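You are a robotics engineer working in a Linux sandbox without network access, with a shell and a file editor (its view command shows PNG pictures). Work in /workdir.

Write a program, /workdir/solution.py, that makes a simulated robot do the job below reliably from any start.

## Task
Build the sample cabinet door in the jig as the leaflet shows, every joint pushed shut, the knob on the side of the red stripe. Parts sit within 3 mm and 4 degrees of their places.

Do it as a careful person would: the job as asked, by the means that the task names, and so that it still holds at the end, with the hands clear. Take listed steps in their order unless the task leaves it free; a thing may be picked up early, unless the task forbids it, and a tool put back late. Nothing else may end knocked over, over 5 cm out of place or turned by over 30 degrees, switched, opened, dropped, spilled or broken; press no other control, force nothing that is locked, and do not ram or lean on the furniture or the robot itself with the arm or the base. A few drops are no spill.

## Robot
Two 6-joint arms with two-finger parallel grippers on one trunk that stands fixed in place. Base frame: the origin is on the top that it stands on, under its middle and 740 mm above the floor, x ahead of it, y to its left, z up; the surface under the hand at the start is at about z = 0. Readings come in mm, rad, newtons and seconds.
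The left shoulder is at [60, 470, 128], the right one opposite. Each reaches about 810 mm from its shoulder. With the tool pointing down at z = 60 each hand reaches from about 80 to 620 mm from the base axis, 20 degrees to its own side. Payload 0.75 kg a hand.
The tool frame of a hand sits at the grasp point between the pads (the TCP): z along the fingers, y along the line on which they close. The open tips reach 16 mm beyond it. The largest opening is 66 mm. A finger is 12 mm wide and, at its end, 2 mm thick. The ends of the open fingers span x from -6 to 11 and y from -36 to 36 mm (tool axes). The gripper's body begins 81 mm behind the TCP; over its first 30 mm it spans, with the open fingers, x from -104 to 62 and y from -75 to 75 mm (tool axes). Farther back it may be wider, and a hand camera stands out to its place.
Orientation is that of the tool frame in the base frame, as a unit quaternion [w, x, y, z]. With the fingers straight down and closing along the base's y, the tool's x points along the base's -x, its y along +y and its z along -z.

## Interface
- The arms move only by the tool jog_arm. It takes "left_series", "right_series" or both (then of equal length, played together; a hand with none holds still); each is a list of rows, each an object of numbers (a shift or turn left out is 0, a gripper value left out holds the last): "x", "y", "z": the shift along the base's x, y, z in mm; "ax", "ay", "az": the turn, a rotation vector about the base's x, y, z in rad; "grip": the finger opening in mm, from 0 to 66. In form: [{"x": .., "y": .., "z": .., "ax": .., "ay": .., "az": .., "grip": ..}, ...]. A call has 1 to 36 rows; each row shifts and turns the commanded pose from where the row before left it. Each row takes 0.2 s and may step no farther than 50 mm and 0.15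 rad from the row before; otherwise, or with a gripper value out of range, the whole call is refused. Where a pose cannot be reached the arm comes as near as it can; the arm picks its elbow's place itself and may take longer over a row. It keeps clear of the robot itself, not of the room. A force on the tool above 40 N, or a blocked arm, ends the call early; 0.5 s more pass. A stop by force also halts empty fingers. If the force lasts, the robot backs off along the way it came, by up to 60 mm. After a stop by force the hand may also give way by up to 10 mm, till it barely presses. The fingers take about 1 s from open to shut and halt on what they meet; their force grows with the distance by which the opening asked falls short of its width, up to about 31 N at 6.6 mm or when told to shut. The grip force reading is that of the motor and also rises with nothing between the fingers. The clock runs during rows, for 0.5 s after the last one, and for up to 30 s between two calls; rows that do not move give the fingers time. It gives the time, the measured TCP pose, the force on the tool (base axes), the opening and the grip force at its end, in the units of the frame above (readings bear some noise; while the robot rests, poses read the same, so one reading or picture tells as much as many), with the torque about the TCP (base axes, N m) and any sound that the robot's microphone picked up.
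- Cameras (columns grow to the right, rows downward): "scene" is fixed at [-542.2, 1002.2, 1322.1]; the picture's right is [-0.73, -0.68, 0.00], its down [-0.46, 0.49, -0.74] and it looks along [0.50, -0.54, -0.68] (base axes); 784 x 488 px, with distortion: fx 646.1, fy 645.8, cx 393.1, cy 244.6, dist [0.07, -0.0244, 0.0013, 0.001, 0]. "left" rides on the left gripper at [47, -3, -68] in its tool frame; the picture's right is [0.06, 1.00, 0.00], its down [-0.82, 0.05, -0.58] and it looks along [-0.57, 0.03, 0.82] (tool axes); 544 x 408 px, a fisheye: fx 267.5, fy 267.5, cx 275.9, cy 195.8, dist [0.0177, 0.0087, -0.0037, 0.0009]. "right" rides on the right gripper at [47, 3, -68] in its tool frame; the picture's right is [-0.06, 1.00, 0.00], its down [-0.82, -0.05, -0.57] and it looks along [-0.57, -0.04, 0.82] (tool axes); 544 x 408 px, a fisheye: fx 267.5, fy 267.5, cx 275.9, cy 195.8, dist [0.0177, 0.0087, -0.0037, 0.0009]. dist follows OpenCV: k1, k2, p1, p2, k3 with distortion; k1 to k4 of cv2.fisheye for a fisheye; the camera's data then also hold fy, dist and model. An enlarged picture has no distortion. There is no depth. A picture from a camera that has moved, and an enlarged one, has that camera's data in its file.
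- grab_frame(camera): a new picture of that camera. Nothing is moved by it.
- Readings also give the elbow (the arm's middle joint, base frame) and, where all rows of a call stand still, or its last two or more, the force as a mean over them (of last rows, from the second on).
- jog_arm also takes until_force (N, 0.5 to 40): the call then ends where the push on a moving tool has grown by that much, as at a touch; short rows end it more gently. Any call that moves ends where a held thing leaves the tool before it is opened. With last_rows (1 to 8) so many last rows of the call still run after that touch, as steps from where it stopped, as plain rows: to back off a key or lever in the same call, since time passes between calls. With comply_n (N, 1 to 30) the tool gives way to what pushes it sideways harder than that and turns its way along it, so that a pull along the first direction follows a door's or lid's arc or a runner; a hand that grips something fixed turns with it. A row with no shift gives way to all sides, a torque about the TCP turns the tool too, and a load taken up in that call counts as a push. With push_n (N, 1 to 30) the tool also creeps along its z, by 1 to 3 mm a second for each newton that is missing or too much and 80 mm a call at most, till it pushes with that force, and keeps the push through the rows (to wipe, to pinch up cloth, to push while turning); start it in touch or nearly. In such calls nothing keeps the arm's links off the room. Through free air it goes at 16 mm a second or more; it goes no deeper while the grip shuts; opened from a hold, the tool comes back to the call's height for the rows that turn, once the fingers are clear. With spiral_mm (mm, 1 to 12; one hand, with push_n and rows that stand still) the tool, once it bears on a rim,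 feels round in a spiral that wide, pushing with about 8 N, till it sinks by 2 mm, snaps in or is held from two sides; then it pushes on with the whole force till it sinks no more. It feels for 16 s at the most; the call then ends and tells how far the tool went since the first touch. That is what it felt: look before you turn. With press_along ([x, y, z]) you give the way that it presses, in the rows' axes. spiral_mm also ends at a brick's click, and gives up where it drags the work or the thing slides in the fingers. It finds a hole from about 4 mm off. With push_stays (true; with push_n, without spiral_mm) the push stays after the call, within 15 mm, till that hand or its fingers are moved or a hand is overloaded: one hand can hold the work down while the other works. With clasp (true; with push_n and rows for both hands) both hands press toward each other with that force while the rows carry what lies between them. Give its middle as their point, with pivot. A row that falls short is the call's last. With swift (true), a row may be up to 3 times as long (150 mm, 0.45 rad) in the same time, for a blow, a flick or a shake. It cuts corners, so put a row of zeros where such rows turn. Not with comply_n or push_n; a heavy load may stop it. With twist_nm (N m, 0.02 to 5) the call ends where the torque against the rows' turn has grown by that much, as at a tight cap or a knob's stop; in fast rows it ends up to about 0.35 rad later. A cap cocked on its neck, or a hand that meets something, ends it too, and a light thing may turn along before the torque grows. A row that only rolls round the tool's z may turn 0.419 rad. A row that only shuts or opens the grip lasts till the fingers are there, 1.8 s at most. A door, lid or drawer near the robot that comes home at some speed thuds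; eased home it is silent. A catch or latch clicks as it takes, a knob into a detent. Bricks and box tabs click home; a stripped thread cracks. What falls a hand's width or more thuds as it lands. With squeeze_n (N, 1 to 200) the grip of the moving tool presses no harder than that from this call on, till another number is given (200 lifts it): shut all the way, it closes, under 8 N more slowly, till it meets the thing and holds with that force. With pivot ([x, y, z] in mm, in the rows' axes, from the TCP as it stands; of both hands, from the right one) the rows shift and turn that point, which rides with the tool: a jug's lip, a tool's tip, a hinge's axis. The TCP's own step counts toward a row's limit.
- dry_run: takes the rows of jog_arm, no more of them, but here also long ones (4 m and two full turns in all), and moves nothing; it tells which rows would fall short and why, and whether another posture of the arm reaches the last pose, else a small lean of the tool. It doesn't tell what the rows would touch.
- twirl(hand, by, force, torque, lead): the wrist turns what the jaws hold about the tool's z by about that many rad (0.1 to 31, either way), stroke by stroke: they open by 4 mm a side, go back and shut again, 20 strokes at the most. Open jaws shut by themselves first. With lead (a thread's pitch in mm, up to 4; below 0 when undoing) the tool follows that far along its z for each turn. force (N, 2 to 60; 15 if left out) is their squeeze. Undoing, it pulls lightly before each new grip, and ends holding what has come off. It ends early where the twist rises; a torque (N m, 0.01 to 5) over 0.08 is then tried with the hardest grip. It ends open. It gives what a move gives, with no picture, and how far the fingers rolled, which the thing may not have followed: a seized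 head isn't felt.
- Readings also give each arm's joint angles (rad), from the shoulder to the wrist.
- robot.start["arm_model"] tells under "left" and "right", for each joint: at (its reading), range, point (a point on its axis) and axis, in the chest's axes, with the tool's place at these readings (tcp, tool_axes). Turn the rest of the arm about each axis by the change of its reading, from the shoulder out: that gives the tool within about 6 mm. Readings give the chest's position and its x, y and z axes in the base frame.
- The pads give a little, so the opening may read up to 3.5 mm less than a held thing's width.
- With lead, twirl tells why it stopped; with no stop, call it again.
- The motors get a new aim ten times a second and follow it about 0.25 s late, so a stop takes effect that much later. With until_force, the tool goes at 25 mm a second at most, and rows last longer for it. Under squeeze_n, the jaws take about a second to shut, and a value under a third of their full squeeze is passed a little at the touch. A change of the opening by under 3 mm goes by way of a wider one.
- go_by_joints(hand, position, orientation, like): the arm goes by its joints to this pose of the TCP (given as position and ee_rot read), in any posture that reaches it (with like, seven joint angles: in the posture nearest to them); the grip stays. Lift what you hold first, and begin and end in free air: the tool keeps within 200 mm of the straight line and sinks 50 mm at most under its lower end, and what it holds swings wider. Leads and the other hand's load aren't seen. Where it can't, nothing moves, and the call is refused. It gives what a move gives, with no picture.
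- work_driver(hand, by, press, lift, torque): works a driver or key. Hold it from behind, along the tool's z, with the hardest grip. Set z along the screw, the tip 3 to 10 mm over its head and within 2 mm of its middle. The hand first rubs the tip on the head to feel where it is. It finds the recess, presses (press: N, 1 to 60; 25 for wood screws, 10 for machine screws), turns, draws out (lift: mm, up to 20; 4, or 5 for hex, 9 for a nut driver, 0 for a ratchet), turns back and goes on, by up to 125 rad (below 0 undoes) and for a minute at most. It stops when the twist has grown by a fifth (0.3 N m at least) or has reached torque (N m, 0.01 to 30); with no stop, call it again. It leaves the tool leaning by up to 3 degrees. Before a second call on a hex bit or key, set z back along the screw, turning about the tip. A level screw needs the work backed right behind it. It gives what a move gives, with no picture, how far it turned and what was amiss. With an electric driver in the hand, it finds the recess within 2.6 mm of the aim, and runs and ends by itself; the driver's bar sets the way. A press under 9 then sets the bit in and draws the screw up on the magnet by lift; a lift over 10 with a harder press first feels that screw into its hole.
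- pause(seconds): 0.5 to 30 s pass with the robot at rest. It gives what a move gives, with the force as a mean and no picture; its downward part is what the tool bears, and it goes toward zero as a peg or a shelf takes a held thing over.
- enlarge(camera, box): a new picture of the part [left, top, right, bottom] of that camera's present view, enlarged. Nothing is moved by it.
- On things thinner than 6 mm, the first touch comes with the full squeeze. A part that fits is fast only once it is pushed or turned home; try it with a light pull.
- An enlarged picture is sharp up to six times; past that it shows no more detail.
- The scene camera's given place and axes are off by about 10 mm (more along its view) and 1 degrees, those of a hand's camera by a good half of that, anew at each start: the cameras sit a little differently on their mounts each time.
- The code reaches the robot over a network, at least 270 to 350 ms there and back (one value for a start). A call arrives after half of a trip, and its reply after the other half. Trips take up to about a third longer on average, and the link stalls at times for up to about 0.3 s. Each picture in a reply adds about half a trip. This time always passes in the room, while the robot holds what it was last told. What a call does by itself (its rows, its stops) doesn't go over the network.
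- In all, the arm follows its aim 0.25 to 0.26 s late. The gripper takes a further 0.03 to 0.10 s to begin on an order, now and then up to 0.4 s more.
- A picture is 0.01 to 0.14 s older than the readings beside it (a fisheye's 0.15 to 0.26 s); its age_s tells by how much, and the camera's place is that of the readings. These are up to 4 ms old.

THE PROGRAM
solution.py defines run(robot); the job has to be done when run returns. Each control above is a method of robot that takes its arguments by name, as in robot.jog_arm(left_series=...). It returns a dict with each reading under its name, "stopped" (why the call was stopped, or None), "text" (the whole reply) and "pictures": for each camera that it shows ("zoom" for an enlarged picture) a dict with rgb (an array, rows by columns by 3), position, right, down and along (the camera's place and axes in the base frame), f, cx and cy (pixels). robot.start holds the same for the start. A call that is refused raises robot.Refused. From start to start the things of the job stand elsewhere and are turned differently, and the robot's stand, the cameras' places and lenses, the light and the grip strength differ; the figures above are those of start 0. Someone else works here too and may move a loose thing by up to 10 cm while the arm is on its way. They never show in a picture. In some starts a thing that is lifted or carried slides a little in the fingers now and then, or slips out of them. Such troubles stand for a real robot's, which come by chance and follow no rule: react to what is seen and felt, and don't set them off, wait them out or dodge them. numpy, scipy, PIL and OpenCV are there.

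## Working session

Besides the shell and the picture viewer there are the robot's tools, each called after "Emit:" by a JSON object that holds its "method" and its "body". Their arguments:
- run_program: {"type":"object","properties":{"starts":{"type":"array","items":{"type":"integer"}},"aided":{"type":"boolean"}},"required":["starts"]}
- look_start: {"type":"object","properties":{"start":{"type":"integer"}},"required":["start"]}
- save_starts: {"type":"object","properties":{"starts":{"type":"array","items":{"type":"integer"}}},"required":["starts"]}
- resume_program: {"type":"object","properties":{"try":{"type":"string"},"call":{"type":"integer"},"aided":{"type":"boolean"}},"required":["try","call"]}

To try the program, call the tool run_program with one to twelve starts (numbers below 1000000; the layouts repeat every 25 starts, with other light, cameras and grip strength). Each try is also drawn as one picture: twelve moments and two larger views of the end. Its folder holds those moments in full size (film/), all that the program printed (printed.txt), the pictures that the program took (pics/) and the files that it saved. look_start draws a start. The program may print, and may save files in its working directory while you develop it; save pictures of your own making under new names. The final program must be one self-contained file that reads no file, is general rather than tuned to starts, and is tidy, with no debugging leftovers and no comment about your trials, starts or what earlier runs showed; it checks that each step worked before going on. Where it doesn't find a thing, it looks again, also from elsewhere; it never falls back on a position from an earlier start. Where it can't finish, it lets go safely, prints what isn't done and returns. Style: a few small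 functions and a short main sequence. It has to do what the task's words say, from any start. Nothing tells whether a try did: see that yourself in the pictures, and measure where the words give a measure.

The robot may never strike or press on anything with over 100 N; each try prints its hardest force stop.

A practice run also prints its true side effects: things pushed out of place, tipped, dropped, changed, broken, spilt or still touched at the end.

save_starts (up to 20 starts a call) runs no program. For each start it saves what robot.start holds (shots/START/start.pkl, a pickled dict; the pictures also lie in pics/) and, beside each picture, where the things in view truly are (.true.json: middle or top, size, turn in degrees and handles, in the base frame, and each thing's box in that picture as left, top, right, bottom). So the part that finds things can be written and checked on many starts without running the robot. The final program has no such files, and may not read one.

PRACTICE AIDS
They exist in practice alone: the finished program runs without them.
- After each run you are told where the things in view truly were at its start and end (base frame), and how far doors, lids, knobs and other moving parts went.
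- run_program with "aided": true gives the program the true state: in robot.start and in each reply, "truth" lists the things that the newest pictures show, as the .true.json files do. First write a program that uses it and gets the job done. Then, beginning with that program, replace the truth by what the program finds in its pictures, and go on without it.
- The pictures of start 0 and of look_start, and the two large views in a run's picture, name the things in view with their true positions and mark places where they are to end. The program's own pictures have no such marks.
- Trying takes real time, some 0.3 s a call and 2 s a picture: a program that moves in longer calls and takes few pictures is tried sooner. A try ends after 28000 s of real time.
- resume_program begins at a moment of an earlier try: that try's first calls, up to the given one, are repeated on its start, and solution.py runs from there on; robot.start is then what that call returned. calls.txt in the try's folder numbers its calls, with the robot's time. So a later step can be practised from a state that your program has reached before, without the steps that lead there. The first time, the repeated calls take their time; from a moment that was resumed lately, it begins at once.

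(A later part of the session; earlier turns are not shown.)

```bash
cd /workdir && cat src/a_geom.py src/b_kin.py src/c_shapes.py src/d_arm.py
```

```text
"""Builds the sample cabinet door in its jig with two arms.

The hand cameras survey the table, which also calibrates the arms. Each part is then
picked up, passed between the hands where reach or grip demands it, lined up over its
joint by fitting its edges in both hand cameras, pushed home and checked.
Lengths are in mm, angles in rad, poses are 4 x 4 matrices in the base frame.
"""
import copy
import functools
import itertools
from collections import namedtuple

import cv2
import numpy as np
from numpy.linalg import inv, norm
from scipy.ndimage import gaussian_filter1d
from scipy.optimize import least_squares
from scipy.spatial import ConvexHull
from scipy.spatial.transform import Rotation

X, Y, Z = range(3)
PI = np.pi
UP = np.array([0.0, 0.0, 1.0])
RANDOM = np.random.default_rng(0)


class Failed(Exception):
    """A step did not work."""


# ---------------------------------------------------------------- poses

def shift(x=0.0, y=0.0, z=0.0):
    """Pose, or array of poses, of a pure shift."""
    T = np.zeros(np.broadcast(x, y, z).shape + (4, 4)) + np.eye(4)
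    T[..., X, 3], T[..., Y, 3], T[..., Z, 3] = x, y, z
    return T


def turn(axis, angle):
    """Pose, or array of poses, of a turn about a coordinate axis."""
    T = np.zeros(np.shape(angle) + (4, 4)) + np.eye(4)
    i, j = (axis + 1) % 3, (axis + 2) % 3
    T[..., i, i] = T[..., j, j] = np.cos(angle)
    T[..., j, i] = np.sin(angle)
    T[..., i, j] = -T[..., j, i]
    return T


def to_pose(vector):
    """Pose from a shift and a rotation vector."""
    T = shift(*vector[:3])
    T[:3, :3] = cv2.Rodrigues(np.array(vector[3:], float))[0]
    return T


def step_between(A, B):
    """Shift and rotation vector, in base axes, that lead from pose A to pose B."""
    return np.r_[B[:3, 3] - A[:3, 3], Rotation.from_matrix(B[:3, :3] @ A[:3, :3].T).as_rotvec()]


def stepped(T, step):
    """Pose T after a shift and a turn in base axes."""
    return shift(*(T[:3, 3] + step[:3])) @ to_pose(np.r_[0, 0, 0, step[3:]]) @ shift(*-T[:3, 3]) @ T


def between(A, B, count):
    """So many evenly spaced poses after A, the last of them B."""
    step = step_between(A, B)
    return np.array([stepped(A, step * (k + 1) / count) for k in range(count)])


def carry(T, points):
    """Points given in a pose, or in each of an array of poses, seen from outside."""
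    if T.ndim == 2:
        return np.asarray(points) @ T[:3, :3].T + T[:3, 3]
    return np.asarray(points) @ np.swapaxes(T[..., :3, :3], -1, -2) + T[..., None, :3, 3]


def grid(*axes):
    """One flat array for each axis, together holding all combinations."""
    return [a.ravel() for a in np.meshgrid(*axes, indexing="ij")]


def unit(v):
    return v / norm(v, axis=-1, keepdims=True)


# ---------------------------------------------------------------- arm geometry

SIDES = {"left": 1, "right": -1}
SHOULDER = np.array([60.0, 470.0, 128.0])
UPPER_ARM, ELBOW_OFFSET, FOREARM, WRIST_TO_TCP = 300.0, 59.55, 300.0, 199.7
JOINT_SIGNS = {"left": np.array([-1, 1, 1, -1, 1, -1]), "right": np.ones(6)}
JOINT_LOW = np.array([-2.6, -1.5, 0.35, -2.4, 0.25, -2.95])
JOINT_HIGH = np.array([2.6, 1.15, 2.7, 2.4, 2.1, 2.95])
JOINT_PLAY = np.array([2.2, 15.0, 5.0, 3.3, 1.8, 1.2]) / 1000
JOINT_GIVE = np.array([0, 2.6, 3.0, 0, 0, 0]) / 1e6     # rad per N mm, of the joints that bear a push


def shoulder(side):
    return SHOULDER * [1, SIDES[side], 1]


def arm_links(side, q):
    """Poses of upper arm, forearm and tool for joint angles q."""
    q = np.moveaxis(q, -1, 0)
    upper = shift(*shoulder(side)) @ turn(Z, q[0]) @ turn(Y, q[1])
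    fore = upper @ shift(ELBOW_OFFSET, 0, UPPER_ARM) @ turn(Y, q[2])
    wrist = fore @ shift(z=FOREARM) @ turn(Z, q[3]) @ turn(Y, q[4]) @ turn(Z, q[5])
    return upper, fore, wrist @ shift(z=WRIST_TO_TCP)


def forward(side, q):
    return arm_links(side, q)[2]


def inverse(side, T):
    """Joint angles for tool poses, elbow up; out of reach the elbow angle is out of range."""
    w = T[..., :3, 3] - WRIST_TO_TCP * T[..., :3, Z] - shoulder(side)
    upper, lean = np.hypot(ELBOW_OFFSET, UPPER_ARM), np.arctan2(ELBOW_OFFSET, UPPER_ARM)
    cosine = ((w * w).sum(-1) - upper ** 2 - FOREARM ** 2) / (2 * upper * FOREARM)
    bend = np.arccos(np.clip(cosine, -1, 1))
    waist = np.arctan2(w[..., Y], w[..., X])
    lift = (np.arctan2(np.hypot(w[..., X], w[..., Y]), w[..., Z]) - lean
            - np.arctan2(FOREARM * np.sin(bend), upper + FOREARM * np.cos(bend)))
    M = turn(Y, -lift - bend - lean) @ turn(Z, -waist) @ T
    return np.stack([waist, lift, bend + lean, np.arctan2(M[..., Y, Z], M[..., X, Z]),
                     np.arccos(np.clip(M[..., Z, Z], -1, 1)),
                     np.arctan2(M[..., Z, Y], -M[..., Z, X])], -1)


def joint_margin(q):
    """How far joint angles are inside the working range."""
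    return np.minimum(q - JOINT_LOW, JOINT_HIGH - q).min(-1)


def read_joints(side, reply):
    """Joint angles of a reply, sharpened by its finer reading of the tool's position."""
    q = np.delete(reply[side + "_joint angles"], 2) * JOINT_SIGNS[side]
    place = forward(side, q)[:3, 3]
    J = (forward(side, q + 1e-4 * np.eye(6))[:, :3, 3] - place).T / 1e-4
    miss = np.array(reply[side + "_position"]) - place
    return q + J.T @ np.linalg.solve(J @ J.T + 200 ** 2 * np.eye(3), miss)



# ---------------------------------------------------------------- shapes

def box(x, y, z):
    """Corners of a box; a single number stands for a span about zero."""
    return np.transpose(grid(*[(-a, a) if np.isscalar(a) else a for a in (x, y, z)])).astype(float)


def prism(half_length, outline):
    """Corners of a bar along x with the given y-z outline."""
    return np.array([[x, y, z] for x in (-half_length, half_length) for y, z in outline], float)


def mirrored(solid, axis):
    return [solid, solid * (1 - 2 * np.eye(3)[axis])]


class Shape:
    """A union of convex solids: their face planes, and short pieces of all edges."""

    def __init__(self, *solids):
        hulls = [ConvexHull(corners) for corners in solids]
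        self.planes = np.array([np.resize(np.unique(h.equations.round(5) + 0.0, axis=0), (7, 4))
                                for h in hulls])
        self.solids, self.corners = solids, np.vstack(solids)
        self.edges = np.vstack([pieces for hull in hulls for pieces in self.creases(hull)])
        low, high = self.corners.min(0), self.corners.max(0)
        spots = grid(*[np.linspace(a + min(9, (b - a) / 2), b - min(9, (b - a) / 2), 1 + int((b - a) / 24))
                       for a, b in zip(low, high)])
        self.balls = np.column_stack(spots + [np.full(len(spots[0]), 12.0)])

    def creases(self, hull):
        """Middles and half spans of the pieces of one solid's edges that the union has too."""
        for i, k in np.ndindex(hull.neighbors.shape):
            j = hull.neighbors[i, k]
            m, n = hull.equations[[i, j], :3]
            if j > i and m @ n < 0.999:
                a, b = hull.points[np.delete(hull.simplices[i], k)]
                count = int(np.ceil(1.7 * norm(b - a) ** 0.5))
                middles = a + (np.arange(count)[:, None] + 0.5) / count * (b - a)
                u, v = unit(m + n) / 20, unit(m - n) / 20
                buried = sum(distance(self.planes, middles + d) < 0 for d in (u, -u, v, -v))
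                pieces = np.stack([middles, np.tile((b - a) / count / 2, (count, 1))], 1)
                yield pieces[(distance(self.planes, middles + u) > 0) == (buried < 2)]


def distance(planes, points):
    """Least distance of points from convex solids; negative inside."""
    heights = np.tensordot(planes[..., :3], points, (-1, -1)).T + planes[..., 3].T
    return heights.max(-2).min(-1).T


def hidden(planes, eye, points):
    """Whether a convex solid lies between the eye and each point."""
    start = (planes[..., :3] @ eye + planes[..., 3] + 0.03)[..., None]
    rate = planes[..., :3] @ (points - eye).T + 1e-9
    enter = np.where(rate < 0, -start / rate, 0).max(1)
    leave = np.where(rate > 0, -start / rate, 1).min(1)
    return (np.maximum(enter, 0) < np.minimum(leave, 1)).any(0)


class Body:
    """A thing with a shape and a pose."""

    def __init__(self, name, shape, pose):
        self.name, self.shape, self.pose = name, shape, pose

    @property
    def planes(self):
        return self.shape.planes @ inv(self.pose)

    @property
    def corners(self):
        return carry(self.pose, self.shape.corners)


# Parts are described as they stand in the door: x along the stiles, y through the door, z up.
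GROOVE = 3.4
STILE_SOLIDS = [box(150, 9.5, (-20, 12)), *mirrored(box(150, (GROOVE, 9.5), (12, 20)), Y),
                *mirrored(box((142, 150), GROOVE, (12, 20)), X)]
STILE = Shape(box(150, 9.5, 20))
PLAIN_STILE = Shape(*STILE_SOLIDS)
KNOB_STILE = Shape(*[solid * [1, 1, -1] for solid in STILE_SOLIDS],
                   box((116, 124), (-20.5, -9.5), 4), box((109, 131), (-27.5, -20.5), 11))
RAIL = Shape(box(20, 9.5, 60), box(12, 3, 76))
RAIL_LIPS = mirrored(box((12, 20), (GROOVE, 9.5), 60), Y)
END_RAIL = Shape(box((-20, 12), 9.5, 60), box(12, 3, 76), *RAIL_LIPS)
MIDDLE_RAIL = Shape(box(12, 9.5, 60), box(12, 3, 76), *RAIL_LIPS, *[lip * [-1, 1, 1] for lip in RAIL_LIPS])
PANEL = Shape(box(52, 3, 66.5))
JIG = Shape(box(168, 40, (0, 12)), *mirrored(box((150.5, 168), 9.8, (12, 28)), X),
            *mirrored(prism(168, [(9.8, 12), (26, 12), (26, 32), (12, 32), (9.8, 28)]), Y))
RAIL_HOLDER = Shape(box(110, 45, (0, 23)))
PANEL_HOLDER = Shape(box(68, 80, (0, 25)))
LEAFLET = Shape(prism(210, [(-99, 0), (54, 265), (97, 0)]))
FINGER_SOLIDS = [np.vstack([box((-0.5, 9.7), (0, 1.2), [15.65]), box((-14.1, 16.9), (3.8, 18.7), [-22])]),
                 np.vstack([box((-14.1, 16.9), (3.8, 18.7), [-22]), box((-28, 29), (7.6, 60), [-60])])]
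FINGERS = [Shape(*[solid * [1, sign, 1] for solid in FINGER_SOLIDS]) for sign in (1, -1)]
ROOM = Body("room", Shape(box(2000, 2000, (-100, 0)), box((720, 900), 2000, 2000)), np.eye(4))
UNSEEN = Shape(box((130, 720), (-2000, 0), (0, 140)), box((-100, 130), (-2000, 0), (0, 60)),
               carry(turn(Z, -PI / 2), prism(1000, [(450, 0), (600, 290), (720, 290), (720, 0)])) - [0, 1000, 0])

# Balls (x, y, z, radius) that fill the robot.
FINGER_BALLS = np.array([
    [1.6, 1.2, 13.5, 2.2], [7.6, 1.2, 13.5, 2.2], [0, 3.4, 6, 3.8], [7.8, 3.4, 6, 3.8], [-1.5, 6.4, -4, 5.6],
    [7.8, 6.4, -4, 5.6], [-4, 10.5, -17, 8], [8, 10.5, -17, 8], [-7, 18, -35, 14], [6, 18, -35, 14],
    [0, 27, -60, 22]])
HAND_BALLS = np.array([[0, y, -98, 26] for y in (-55, -20, 20, 55)] + [
    [50, 0, -79, 21], [40, 0, -110, 26], [-72, 0, -108, 34], [0, 0, -135, 42], [0, 0, -170, 42]])
FOREARM_BALLS = np.array([[0, 0, z, 42] for z in (0, 60, 120, 180, 240, 300)])
UPPER_ARM_BALLS = np.array([[0, 0, z, 48] for z in (150, 225, 300)])
STAND_BALLS = np.array([[0, 0, z, 45 if z < 80 else 24] for z in range(20, 700, 30)]
                       + [[60, y, z, 72] for y in (-470, 470) for z in (30, 110, 190)])


def carry_balls(T, balls):
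    middles = carry(T, balls[:, :3])
    return np.concatenate([middles, np.broadcast_to(balls[:, 3:], middles.shape[:-1] + (1,))], -1)


def hand_balls(opening):
    finger = FINGER_BALLS + [0, opening / 2, 0, 0]
    return np.vstack([finger, finger * [1, -1, 1, 1], HAND_BALLS])


def gap_to_solids(balls, planes):
    return (distance(planes, balls[..., :3]) - balls[..., 3]).min(-1)


def gap_to_balls(balls, others):
    a, b = balls[..., :3], others[..., :3]
    squares = (a * a).sum(-1)[..., None] + (b * b).sum(-1)[..., None, :] - 2 * a @ np.swapaxes(b, -1, -2)
    return (np.sqrt(abs(squares)) - balls[..., 3:] - others[..., None, :, 3]).min((-1, -2))


# ---------------------------------------------------------------- one arm

OPEN = 66
CONTACT = np.array([4.6, 0, 9])     # middle of the pads' touch, in the tool's frame
STRIDE, HELD_BACK = 4, 8            # of a glide, and the lag at which it counts as stuck
ROW_KEYS = ("x", "y", "z", "ax", "ay", "az")
ROW_LIMIT = np.array([49.0, 0.148])


def picture_pose(picture):
    T = shift(*picture["position"])
    T[:3, :3] = Rotation.from_matrix(np.transpose([picture[k] for k in ("right", "down", "along")])).as_matrix()
    return T


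def row_steps(poses):
    """The steps along a chain of poses, and their sizes as shares of the longest row."""
    steps = np.array([step_between(a, b) for a, b in zip(poses, poses[1:])])
    return steps, (norm(steps.reshape(-1, 2, 3), axis=2) / ROW_LIMIT).max(1)


class Arm:
    """One arm: its readings, its calibration and what it holds."""

    def __init__(self, robot, side):
        self.robot, self.side, self.other = robot, side, None
        self.error = np.zeros(15)       # joint offsets, shift of the base, offset of the fingers
        self.sag = np.zeros(6)          # lead of each joint's command at the middle of its play
        self.load = self.grasp = None   # the part held, and the tool's pose in that part
        self.width = OPEN               # of that part between the fingers
        self.read(robot.start)
        self.aim = self.goal = self.q   # joint angles last commanded, and last wanted
        self.lens = robot.start["pictures"][side]
        self.mount = inv(forward(side, self.q)) @ picture_pose(self.lens)
        self.eye = self.mount           # the camera's true pose, seen from the fingers

    def read(self, reply):
        self.q, self.opening = read_joints(self.side, reply), reply[self.side + "_opening"]
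        if self.load:
            self.load.pose = self.tool() @ inv(self.grasp)

    def tool(self, q=None):
        """True pose of the fingers' frame at joint readings q."""
        q = self.q if q is None else q
        return shift(*self.error[6:9]) @ forward(self.side, q + self.error[:6]) @ to_pose(self.error[9:])

    def solve(self, T):
        """Joint readings at which the fingers' frame truly has pose T."""
        T = shift(*-self.error[6:9]) @ T @ inv(to_pose(self.error[9:]))
        return inverse(self.side, T) - self.error[:6]

    def fingers(self):
        return [Body("finger", shape, self.tool() @ shift(y=sign * self.opening / 2))
                for sign, shape in zip((1, -1), FINGERS)]

    def links(self, q):
        upper, fore, _ = arm_links(self.side, q)
        return np.concatenate([carry_balls(upper, UPPER_ARM_BALLS), carry_balls(fore, FOREARM_BALLS)], -2)

    def balls(self, q=None, opening=None):
        """Balls that fill the arm and its hand."""
        q, hand = self.q if q is None else q, hand_balls(self.opening if opening is None else opening)
        return np.concatenate([self.links(q), carry_balls(self.tool(q), hand)], -2)

    def load_balls(self, q):
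        return carry_balls(self.tool(q) @ inv(self.grasp), self.load.shape.balls)

    def hold(self, part):
        """From now on the part rides with the tool, as it stands now."""
        self.load, self.grasp = part, inv(part.pose) @ self.tool()

    def jog(self, rows):
        reply = self.robot.jog_arm(**{self.side + "_series": rows})
        trouble = reply["stopped"]
        for arm in (self.other, self):
            arm.read(reply)
            if arm.load and arm.opening < 2.5:
                arm.load, trouble = None, "the %s slipped out of the fingers" % arm.load.name
        if reply["stopped"] and "now the measured one" in reply["stopped"]:
            self.aim = self.goal = self.q
        if trouble:
            raise Failed(trouble)

    def grip(self, opening):
        self.jog([{"grip": float(min(opening, OPEN))}, {}])

    def drive(self, aims):
        """Command these joint angles, one a row."""
        rows = []
        for step, size in zip(*row_steps(forward(self.side, np.array([self.aim, *aims])))):
            rows += [step / (1 + int(size))] * (1 + int(size))
        for some in np.array_split(rows, 1 + len(rows) // 36):
            self.aim = inverse(self.side, functools.reduce(stepped, some, forward(self.side, self.aim)))
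            self.jog([dict(zip(ROW_KEYS, map(float, row))) for row in some])

    def follow(self, path, onward=False):
        """Run through joint angles, leading each joint by its play.

        With `onward`, the path goes on from the end of the last one, wherever the arm has got to.
        """
        aims, last = [self.aim], self.goal if onward else self.q
        for q in path:
            lead = aims[-1] - last + 30 * (q - last)
            aims.append(q + np.clip(lead, self.sag - JOINT_PLAY, self.sag + JOINT_PLAY))
            last = q
        self.goal = last
        self.drive(aims[1:])

    def sweep(self, waypoints):
        """Go through joint angles on straight legs that begin and end gently."""
        path, self.sag = [], np.zeros(6)
        for a, b in zip([self.q] + waypoints, waypoints):
            size = 8 * row_steps(forward(self.side, np.linspace(a, b, 9)))[1].max()
            t = np.linspace(0, 1, 3 + int(size / 0.68))[1:, None]
            path += list(a + (b - a) * t * t * (3 - 2 * t))
        self.follow(path)

    def slide(self, T, row=12.0):
        """Take the tool to pose T in a straight line, `row` mm a row."""
        step = step_between(self.tool(), T)
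        path = self.solve(between(self.tool(), T, 1 + int(max(norm(step[:3]), 300 * norm(step[3:])) / row)))
        if joint_margin(path).min() < -0.2:
            raise Failed("the %s hand cannot reach that far" % self.side)
        self.follow(path)

    def reach(self, T):
        """Slide to pose T in free air, and learn there how the joints sag."""
        self.slide(T)
        for _ in range(3):
            lead = self.aim - self.q
            self.sag = np.clip(self.sag, lead - JOINT_PLAY, lead + JOINT_PLAY)
            if norm(step_between(self.tool(), T) * [1, 1, 0.5, 80, 80, 80]) < 1.8:
                break
            self.follow([self.solve(T)])

    def glide(self, T, way, spot=CONTACT, blind=0):
        """Go along `way` to pose T in short strides, till there or stuck. Returns the distance left.

        A spot of the tool's frame is steered along a straight line, except over the last `blind` mm.
        """
        end, steer, self.goal = carry(T, spot), np.zeros(3), self.q
        distance_left = (end - carry(self.tool(), spot)) @ way
        for ahead in np.linspace(distance_left, 0, 2 + int(max(distance_left, 0) / STRIDE))[1:]:
            q = self.solve(shift(*steer - ahead * way) @ T)
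            self.follow(np.linspace(self.goal, q, 4)[1:], onward=True)
            miss = end - ahead * way - carry(self.tool(), spot)
            distance_left = miss @ way + ahead
            if miss @ way > HELD_BACK or (miss + steer) @ way > 1.5 * HELD_BACK:
                break
            steer += 0.5 * miss * (ahead > blind)
        return distance_left

    def press(self, newtons):
        """Bear down with about this force without drifting aside, and ease off again."""
        heights = forward(self.side, np.vstack([self.q, self.q + 1e-4 * np.eye(6)]))[:, Z, 3]
        levers = (heights[0] - heights[1:]) / 1e-4
        lead = (np.sign(levers) * JOINT_PLAY + newtons * levers * JOINT_GIVE) * (JOINT_GIVE > 0)
        self.drive([*np.linspace(self.aim, self.q + self.sag + lead, 5)[1:], self.q + self.sag + lead])
        self.ease()

    def ease(self):
        """Take all strain off the arm where it stands."""
        self.drive(np.linspace(self.aim, self.q + self.sag, 3)[1:])
```

```bash
cd /workdir && cat src/e_view.py src/f_calib.py src/g_find.py
```

```text
# ---------------------------------------------------------------- pictures

class View:
    """An enlarged picture of a hand camera, with the robot masked out."""

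    def __init__(self, arm, picture):
        self.arm, self.rgb = arm, picture["rgb"]
        self.f, self.middle = picture["f"], np.array([picture["cx"], picture["cy"]])
        self.q = inverse(arm.side, picture_pose(picture) @ inv(arm.mount))
        self.pose = arm.tool(self.q) @ arm.eye
        height, width = self.rgb.shape[:2]
        rays = self.rays(np.mgrid[2:width:4, 2:height:4].T)
        balls = np.vstack([arm.links(arm.q)[:-2], arm.other.balls(), STAND_BALLS])
        middles, radii = carry(inv(self.pose), balls[:, :3]), balls[:, 3]
        free = (rays @ middles.T < np.sqrt(abs((middles ** 2).sum(1) - radii ** 2))).all(-1)
        self.free = np.pad(cv2.resize(np.uint8(free) * 255, (width, height))[4:-4, 4:-4], 4)
        self.bare = self.free
        self.free = self.without(arm.fingers() + arm.other.fingers(), 0.015)

    def rays(self, pixels):
        return unit(np.insert((pixels - self.middle) / self.f, Z, 1, axis=-1))

    def without(self, bodies, rim):
        """The mask with these bodies, and a rim of so many rad around them, cut out too."""
        mask = self.free.copy()
        for body in bodies:
            for solid in body.shape.solids:
                corners = carry(inv(self.pose) @ body.pose, solid)
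                pixels = self.middle + self.f * corners[:, :2] / np.maximum(corners[:, 2:], 5)
                if corners[:, Z].max() > 5:
                    outline = cv2.convexHull(pixels.astype(np.int32))
                    cv2.fillConvexPoly(mask, outline, 0)
                    cv2.polylines(mask, [outline], True, 0, 1 + int(2 * rim * self.f))
        return mask

    def project(self, points):
        local = carry(inv(self.pose), points)
        return self.middle + self.f * local[..., :2] / np.maximum(local[..., 2:], 1e-3)

    def shows(self, points):
        return sample(self.free, self.project(points)) == 255


def sample(image, pixels):
    """Image values at an array of pixel positions; zero outside."""
    flat = np.clip(pixels, -9, 9999).reshape(-1, 2).astype(np.float32)
    square = np.resize(flat, (len(flat) // 512 + 1, 512, 2))
    values = cv2.remap(image, square, None, cv2.INTER_LINEAR).reshape((-1,) + image.shape[2:])
    return values[:len(flat)].reshape(pixels.shape[:-1] + image.shape[2:])


# ---------------------------------------------------------------- fitting shapes to edges

# Views and bodies that may move together, by about sigma (3 shifts, 3 turns) in the pivot's axes.
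Slack = namedtuple("Slack", "members pivot sigma")
STEPS = np.arange(-18, 19)


class Marks:
    """The pieces of a body's edges that a view shows, and the steps in colour across them."""

    def __init__(self, view, body, solids):
        self.view, self.body = view, body
        middles, halves = np.moveaxis(body.shape.edges, 1, 0)
        ends = carry(body.pose, np.array([middles - 0.8 * halves, middles + 0.8 * halves]))
        keep = np.flatnonzero(view.shows(ends).all(0))
        for end in ends:
            keep = keep[~hidden(solids, view.pose[:3, 3], end[keep])]
        a, b = view.project(ends[:, keep])
        self.points, self.pixels, self.spans = ends.mean(0)[keep], (a + b) / 2, (b - a) / 2
        self.normals = unit(self.spans[:, ::-1] * [1, -1] + 1e-9)
        self.weights = np.minimum(norm(b - a, axis=1) / 8, 1)

    def rates(self, pivot):
        """Pixels by which each mark moves across its edge as the body moves in the pivot's axes."""
        moved = self.view.project(self.points[:, None] + pivot[:3, :3].T / 100) - self.pixels[:, None]
        rates = (moved * self.normals[:, None]).sum(-1) * 100
        return np.hstack([rates, np.cross(carry(inv(pivot), self.points), rates)])

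    def profiles(self, stride):
        """Strength and place of the colour steps across each mark, in strides."""
        across = self.pixels[:, None] + stride * STEPS[:, None] * self.normals[:, None]
        spots = across[:, :, None] + np.linspace(-1, 1, 7)[:, None] * self.spans[:, None, None]
        colours = np.sqrt(sample(self.view.rgb, spots).mean(2) / 255)
        slope = norm(gaussian_filter1d(colours, 0.8, axis=1, order=1), axis=2)
        before, after = np.roll(slope, 1, 1), np.roll(slope, -1, 1)
        peak = (slope > before) & (slope >= after) & (abs(STEPS) < 17) & (sample(self.view.free, across) == 255)
        place = STEPS + peak * 0.5 * (after - before) / np.maximum(2 * slope - before - after, 1e-9)
        return peak * np.clip((slope - 0.003) / 0.035, 0, 1) ** 1.3, place


def align(rates, weights, strength, place, done, tries):
    """The motion, in sigmas, that best lays marks on colour steps, from a number of random beginnings."""
    count, size = rates.shape
    moves = RANDOM.normal(0, 1, (tries, size)) * np.linspace(0, 1.3, tries)[:, None]
    products = (rates[:, :, None] * rates[:, None]).reshape(count, -1)
    for blur in (3.0, 2.0, 1.3, 0.9)[0 if tries > 1 else 1:]:
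        near, moment = (gaussian_filter1d(a, blur, axis=1) * blur * 2.5 for a in (strength, strength * place))
        for _ in range(3):
            shifts = moves @ rates.T
            at = np.arange(count), np.clip(np.rint(shifts).astype(int) - STEPS[0], 0, len(STEPS) - 1)
            support = near[at] / (near[at] + 0.25)
            trust = support * weights / (2 * blur ** 2)
            pull = (trust * (moment[at] / (near[at] + 1e-9) - shifts)) @ rates - done - moves
            stiffness = (trust @ products).reshape(-1, size, size) + np.eye(size)
            moves += np.linalg.solve(stiffness, pull[..., None])[..., 0]
    best = np.argmax(support @ weights - ((done + moves) ** 2).sum(1))
    return moves[best], support[best]


def give(slacks, move):
    for slack, part in zip(slacks, move.reshape(-1, 6)):
        motion = slack.pivot @ to_pose(part * slack.sigma) @ inv(slack.pivot)
        for member in slack.members:
            member.pose = motion @ member.pose


def converge(pairs, slacks, bodies, done):
    """Coarse to fine, move the slacks on from `done` till the edges match. Returns marks and a score."""
    used = np.concatenate([s.sigma for s in slacks]) > 0
    give(slacks, done)
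    for share in (1, 0.3, 0.1, 0):
        found = [Marks(view, body, np.vstack([b.planes for b in {body, *bodies}])) for view, body in pairs]
        found = [marks for marks in found if len(marks.points) > 3]
        if not found:
            return [], -np.inf
        columns = []
        for marks in found:
            rates = np.hstack([marks.rates(s.pivot) * s.sigma * ((marks.body in s.members) - (marks.view in s.members))
                               for s in slacks])[:, used]
            stride = np.clip(share * np.percentile(norm(rates, axis=1), 80) / 7, 1, 5)
            columns.append((rates / stride, marks.weights, *marks.profiles(stride)))
        move = np.zeros_like(done)
        move[used], support = align(*map(np.concatenate, zip(*columns)), done[used], 40 if share > 0.2 else 1)
        give(slacks, move)
        done = done + move
    for marks, part in zip(found, np.split(support, np.cumsum([len(m.points) for m in found]))):
        marks.support = part
    return found, sum((m.support - 0.3) @ m.weights for m in found) - done[used] @ done[used]


def fit(pairs, slacks, bodies=(), attempts=2):
    """Move the slacks so that in each (view, body) pair the body's edges lie on the picture's.

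    `bodies` may hide edges. Returns the marks, each with the support that it found, and a score.
    """
    members = list({member for slack in slacks for member in slack.members})
    before, results = [member.pose for member in members], []
    for attempt in range(attempts):
        found, score = converge(pairs, slacks, bodies, RANDOM.normal(0, min(attempt, 0.8), 6 * len(slacks)))
        results.append((found, score, [member.pose for member in members]))
        for member, pose in zip(members, before):
            member.pose = pose
    found, score, poses = max(results, key=lambda result: result[1])
    for member, pose in zip(members, poses):
        member.pose = pose
    return found, score


def loose(members, pivot, mm, rad):
    return Slack(members, pivot, np.r_[np.broadcast_to(mm, 3), np.broadcast_to(rad, 3)])


def agreement(found):
    """Share of the marks that lie on an edge of their picture."""
    return sum(m.support @ m.weights for m in found) / (sum(m.weights.sum() for m in found) + 3)


# ---------------------------------------------------------------- calibration

ARM_SIGMA = np.r_[0.03, 0.03, 0.03, 0.05, 0.05, 0.08, 5, 5, 3, 1, 1, 1, 0.005, 0.005, 0.005]


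def features(view):
    """Rays to the distinctive spots of a picture, and their descriptions."""
    grey = np.sqrt(view.rgb.mean(2))
    grey = np.uint8(np.clip(grey / np.percentile(grey, 99), 0, 1) * 255)
    sift = cv2.SIFT_create(1200, contrastThreshold=0.01)
    spots, looks = sift.detectAndCompute(grey, cv2.erode(view.free, np.ones((9, 9))))
    return view.rays(np.array([spot.pt for spot in spots])), np.sqrt(looks / looks.sum(1, keepdims=True))


def matches(views):
    """For each spot that two views share: the numbers of the views, and its ray in each."""
    numbers, rays = [], []
    for (i, (a, looks_a)), (j, (b, looks_b)) in itertools.combinations(enumerate(map(features, views)), 2):
        unlike = 1 - looks_a @ looks_b.T
        best, (least, second) = unlike.argmin(1), np.partition(unlike, 1)[:, :2].T
        for k in np.flatnonzero((least < 0.64 * second) & (unlike.argmin(0)[best] == np.arange(len(a)))):
            numbers.append((i, j))
            rays.append((a[k], b[best[k]]))
    return np.transpose(numbers), np.swapaxes(rays, 0, 1)


def calibrate(arms, views):
    """Find the arms' errors at which matched rays meet. Returns the points where they do."""
    numbers, rays = matches(views)

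    def crossings(x):
        for arm, part in zip(arms, x.reshape(2, -1)):
            arm.error = part * ARM_SIGMA
        for view in views:
            view.pose = view.arm.tool(view.q) @ view.arm.eye
        poses = np.array([view.pose for view in views])[numbers]
        (a, b), (here, there) = np.einsum("...ij,...j->...i", poses[..., :3, :3], rays), poses[..., :3, 3]
        off_a, off_b, normal = np.cross(there - here, a), np.cross(there - here, b), np.cross(a, b)
        depth = (off_b * normal).sum(1) / (normal * normal).sum(1)
        return (off_a * b).sum(1) / norm(np.hstack([off_a, off_b]), axis=1), here + a * depth[:, None]

    x = np.zeros(2 * len(ARM_SIGMA))
    for scale in np.geomspace(0.06, 0.002, 20):
        miss = crossings(x)[0]
        J = np.transpose([crossings(x + d)[0] - miss for d in np.eye(len(x)) / 1000]) * 1000
        trust = 1 / (3 * scale ** 2 * (1 + (miss / scale) ** 2) ** 2)
        x = x - np.linalg.solve(J.T * trust @ J + np.eye(len(x)), J.T * trust @ miss + x)
    miss, points = crossings(x)
    return points[abs(miss) < 0.002]


# ---------------------------------------------------------------- finding things by colour

CELL = 4.0
PLAN_X, PLAN_Y = np.arange(-60, 700, CELL), np.arange(-560, 760, CELL)
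WHITE, BROWN = 0, 1
GROOVE_STEP = 0.33      # a step in log brightness between those of a plain and of a grooved face


def plan_points(height):
    return np.stack(np.meshgrid(PLAN_X, PLAN_Y, [height], indexing="ij"), -1)[:, :, 0]


def colours(view, pixels):
    """How white and how brown these pixels are, measured against the table top."""
    table = plan_points(0)[20:-35:3, 10:-10:3]
    table = sample(view.rgb, view.project(table[view.shows(table)]))
    table = np.median(np.log(table + 3.0), 0)
    red, green, blue = np.moveaxis(np.log(sample(view.rgb, pixels) + 3.0) - table, -1, 0)
    white = np.clip((blue - red) / 0.35, -0.3, 1) * np.clip((blue + 0.5) / 0.4, 0, 1)
    brown = np.clip((red - green + 0.3 * np.minimum(blue - red, 0)) / 0.14, -0.2, 1)
    return white, brown


def plan(views, known, colour, height):
    """A map of one colour on a level plane, from all views, leaving out the known bodies."""
    points, total, count = plan_points(height), 0, 0.3
    for view in views:
        pixels = view.project(points)
        weight = sample(view.without(known, 0.005), pixels) / 255 * unit(view.pose[:3, 3] - points)[..., Z] ** 2
        total, count = total + weight * colours(view, pixels)[colour], count + weight
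    return np.float32(total / count)


def rectangles(colour_map, length, width, near, radius, rim=12):
    """Yields (contrast, pose) of the places, best first, where the map shows a rectangle of that size."""
    reach = int((np.hypot(length, width) / 2 + 2 * rim) / CELL)
    u, v = np.mgrid[-reach:reach + 1, -reach:reach + 1] * CELL
    yaws, scores = np.arange(0, PI, PI / 36), []
    for yaw in yaws:
        along = abs(u * np.cos(yaw) + v * np.sin(yaw)) - length / 2
        across = abs(v * np.cos(yaw) - u * np.sin(yaw)) - width / 2
        inside, ends, sides = (np.clip(0.5 - np.maximum(a, b) / CELL, 0, 1) for a, b in (
            (along, across), (abs(along - rim) - rim / 2, across), (along, abs(across - rim) - rim / 2)))
        kernel = inside / inside.sum() - 0.3 * ends / ends.sum() - 0.5 * sides / sides.sum()
        scores.append(cv2.filter2D(colour_map, -1, kernel, borderType=cv2.BORDER_CONSTANT))
    best, turns = np.max(scores, 0), np.argmax(scores, 0)
    spots = plan_points(0)[..., :2]
    best[norm(spots - near, axis=2) > radius] = -1
    while True:
        i, j = np.unravel_index(best.argmax(), best.shape)
        yield best[i, j], shift(PLAN_X[i], PLAN_Y[j]) @ turn(Z, yaws[turns[i, j]])
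        best[norm(spots - spots[i, j], axis=2) < 25] = -1


# How each shape may lie: its pose on the table, and length, width and height of its top.
Rest = namedtuple("Rest", "pose length width heights")
RESTS = {
    STILE: [Rest(shift(z=9.5) @ turn(X, PI / 2), 300, 40, [19]), Rest(shift(z=20), 300, 19, [40])],
    RAIL: [Rest(shift(z=9.5) @ turn(X, PI / 2) @ turn(Y, PI / 2), 120, 40, [19]),
           Rest(shift(z=20) @ turn(Y, PI / 2), 120, 19, [40])],
    PANEL: [Rest(shift(z=3) @ turn(X, PI / 2), 104, 133, [6]), Rest(shift(z=71.5), 104, 8, [32, 132])],
    JIG: [Rest(np.eye(4), 336, 70, [20])],
    RAIL_HOLDER: [Rest(np.eye(4), 220, 90, [23])]}
FIXTURES = (JIG, RAIL_HOLDER)
KINDS = {STILE: STILE, PLAIN_STILE: STILE, KNOB_STILE: STILE,
         RAIL: RAIL, END_RAIL: RAIL, MIDDLE_RAIL: RAIL, PANEL: PANEL}
LEANS = [shift(z=4 + 70 * abs(tilt)) @ turn(Y, tilt) for tilt in (-0.33, -0.15, 0, 0.15, 0.33)] + [
    shift(z=6) @ turn(X, tilt) for tilt in (-0.35, 0.35)]


def refit(body, views, known, mm, rad, attempts=1):
    """Fit one body to the views. Returns the marks and a score."""
    slack = loose([body], shift(*body.pose[:3, 3]), mm, rad)
    return fit([(view, body) for view in views], [slack], known, attempts)


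def find(shape, views, known, near, radius):
    """The body of this shape that the views show best beside the known ones, and how well it fits."""
    def places(rest, lift=0):
        colour = BROWN if shape in FIXTURES else WHITE
        colour_map = np.mean([plan(views, known, colour, height + lift) for height in rest.heights], 0)
        return rectangles(colour_map, rest.length, rest.width, near, radius)

    def tried(pose, contrast, mm, rad):
        body = Body("thing", shape, pose)
        share = agreement(refit(body, views, known, mm, rad)[0])
        return contrast * share ** 3, share, body

    results = [tried(place @ rest.pose, contrast, [5, 5, 1], [0.01, 0.01, 0.05]) for rest in RESTS[shape]
               for contrast, place in itertools.islice(places(rest), 3)]
    best = max(results, key=lambda result: result[0])
    if shape not in FIXTURES and best[1] < 0.62:
        rest = RESTS[shape][0]
        contrast, place = next(places(rest, 8))
        middle = shift(*rest.pose[:3, 3])
        results += [tried(place @ middle @ lean @ inv(middle) @ rest.pose, 0.9 * contrast, 6, 0.1) for lean in LEANS]
    return max(results, key=lambda result: result[0])[:0:-1]


def tints(body, rows, facing, views, known):
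    """Log colour of each row of points on a face of a body in each view, and weights for the views."""
    points, solids = carry(body.pose, rows), np.vstack([b.planes for b in {body, *known}])
    normal, logs, weights = body.pose[:3, :3] @ facing, [np.zeros((len(rows), 3))], [0.01]
    for view in views:
        eye = view.pose[:3, 3]
        way = eye - points.mean((0, 1))
        clear = ~hidden(solids, eye, points.reshape(-1, 3) + normal).reshape(points.shape[:2])
        seen = (clear & view.shows(points)).all(0)
        if seen.any() and unit(way) @ normal > 0.2:
            logs.append(np.log(sample(view.rgb, view.project(points[:, seen])) + 3.0).mean(1))
            weights.append(seen.mean() * min(view.f * (way @ normal) / (way @ way), 2) ** 2)
    return np.array(logs), np.array(weights) / sum(weights)


def grooved(body, side, half_length, views, known):
    """The sharpest step in brightness across a narrow face; `side` is the face's normal."""
    along = np.linspace(-half_length, half_length, 40)[:, None] * np.cross(side, [0, 1, 0])
    rows = np.array([along + np.multiply(side, 20) + [0, y, 0] for y in np.arange(-6, 6.1, 0.5)])
    logs, weights = tints(body, rows, side, views, known)
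    steps = abs(logs[:, 3:] - logs[:, :-3]).mean(2).max(1)
    return weights @ steps + weights[0] * GROOVE_STEP


def knobbed(body, views, known):
    """How much darker the place of a stile's knob is than the places beside it."""
    rows = np.array([[[x, y, 0] for y in (-14, -17, -20, -23)] for x in (100, 120, 140)])
    logs, weights = tints(body, rows, body.pose[Z, :3], views, known)
    grey = logs.mean(2)
    return weights @ (grey[:, ::2].min(1) - grey[:, 1])


def redness(jig, side, views, known):
    rows = np.array([[[x, 26.3 * side, z] for x in np.linspace(-120, 120, 24)] for z in (20, 24, 28)])
    logs, weights = tints(jig, rows, [0, side, 0], views, known)
    return weights @ (logs @ [1, -1, 0]).max(1)


def find_leaflet(points, views):
    """The slanted board on which most of the matched points lie."""
    points, best = points[(abs(points - [500, 0, 140]) < [250, 600, 125]).all(1)], []
    for yaw in -PI / 2 + np.arange(-0.5, 0.5, 0.01):
        along, deep, high = carry(turn(Z, -yaw), points).T
        foot = deep - high * 153 / 265
        near = abs(foot[::10, None] - foot) < 4
        on = near[near.sum(1).argmax()]
        if on.sum() > len(best):
            best = along[on]
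            pose = turn(Z, yaw) @ shift(np.percentile(best, [1, 99]).mean(), np.median(foot[on]) + 99)
    leaflet = Body("leaflet", LEAFLET, pose)
    refit(leaflet, views, [], [2, 20, 0], [0, 0, 0.01], 3)
    return leaflet
```

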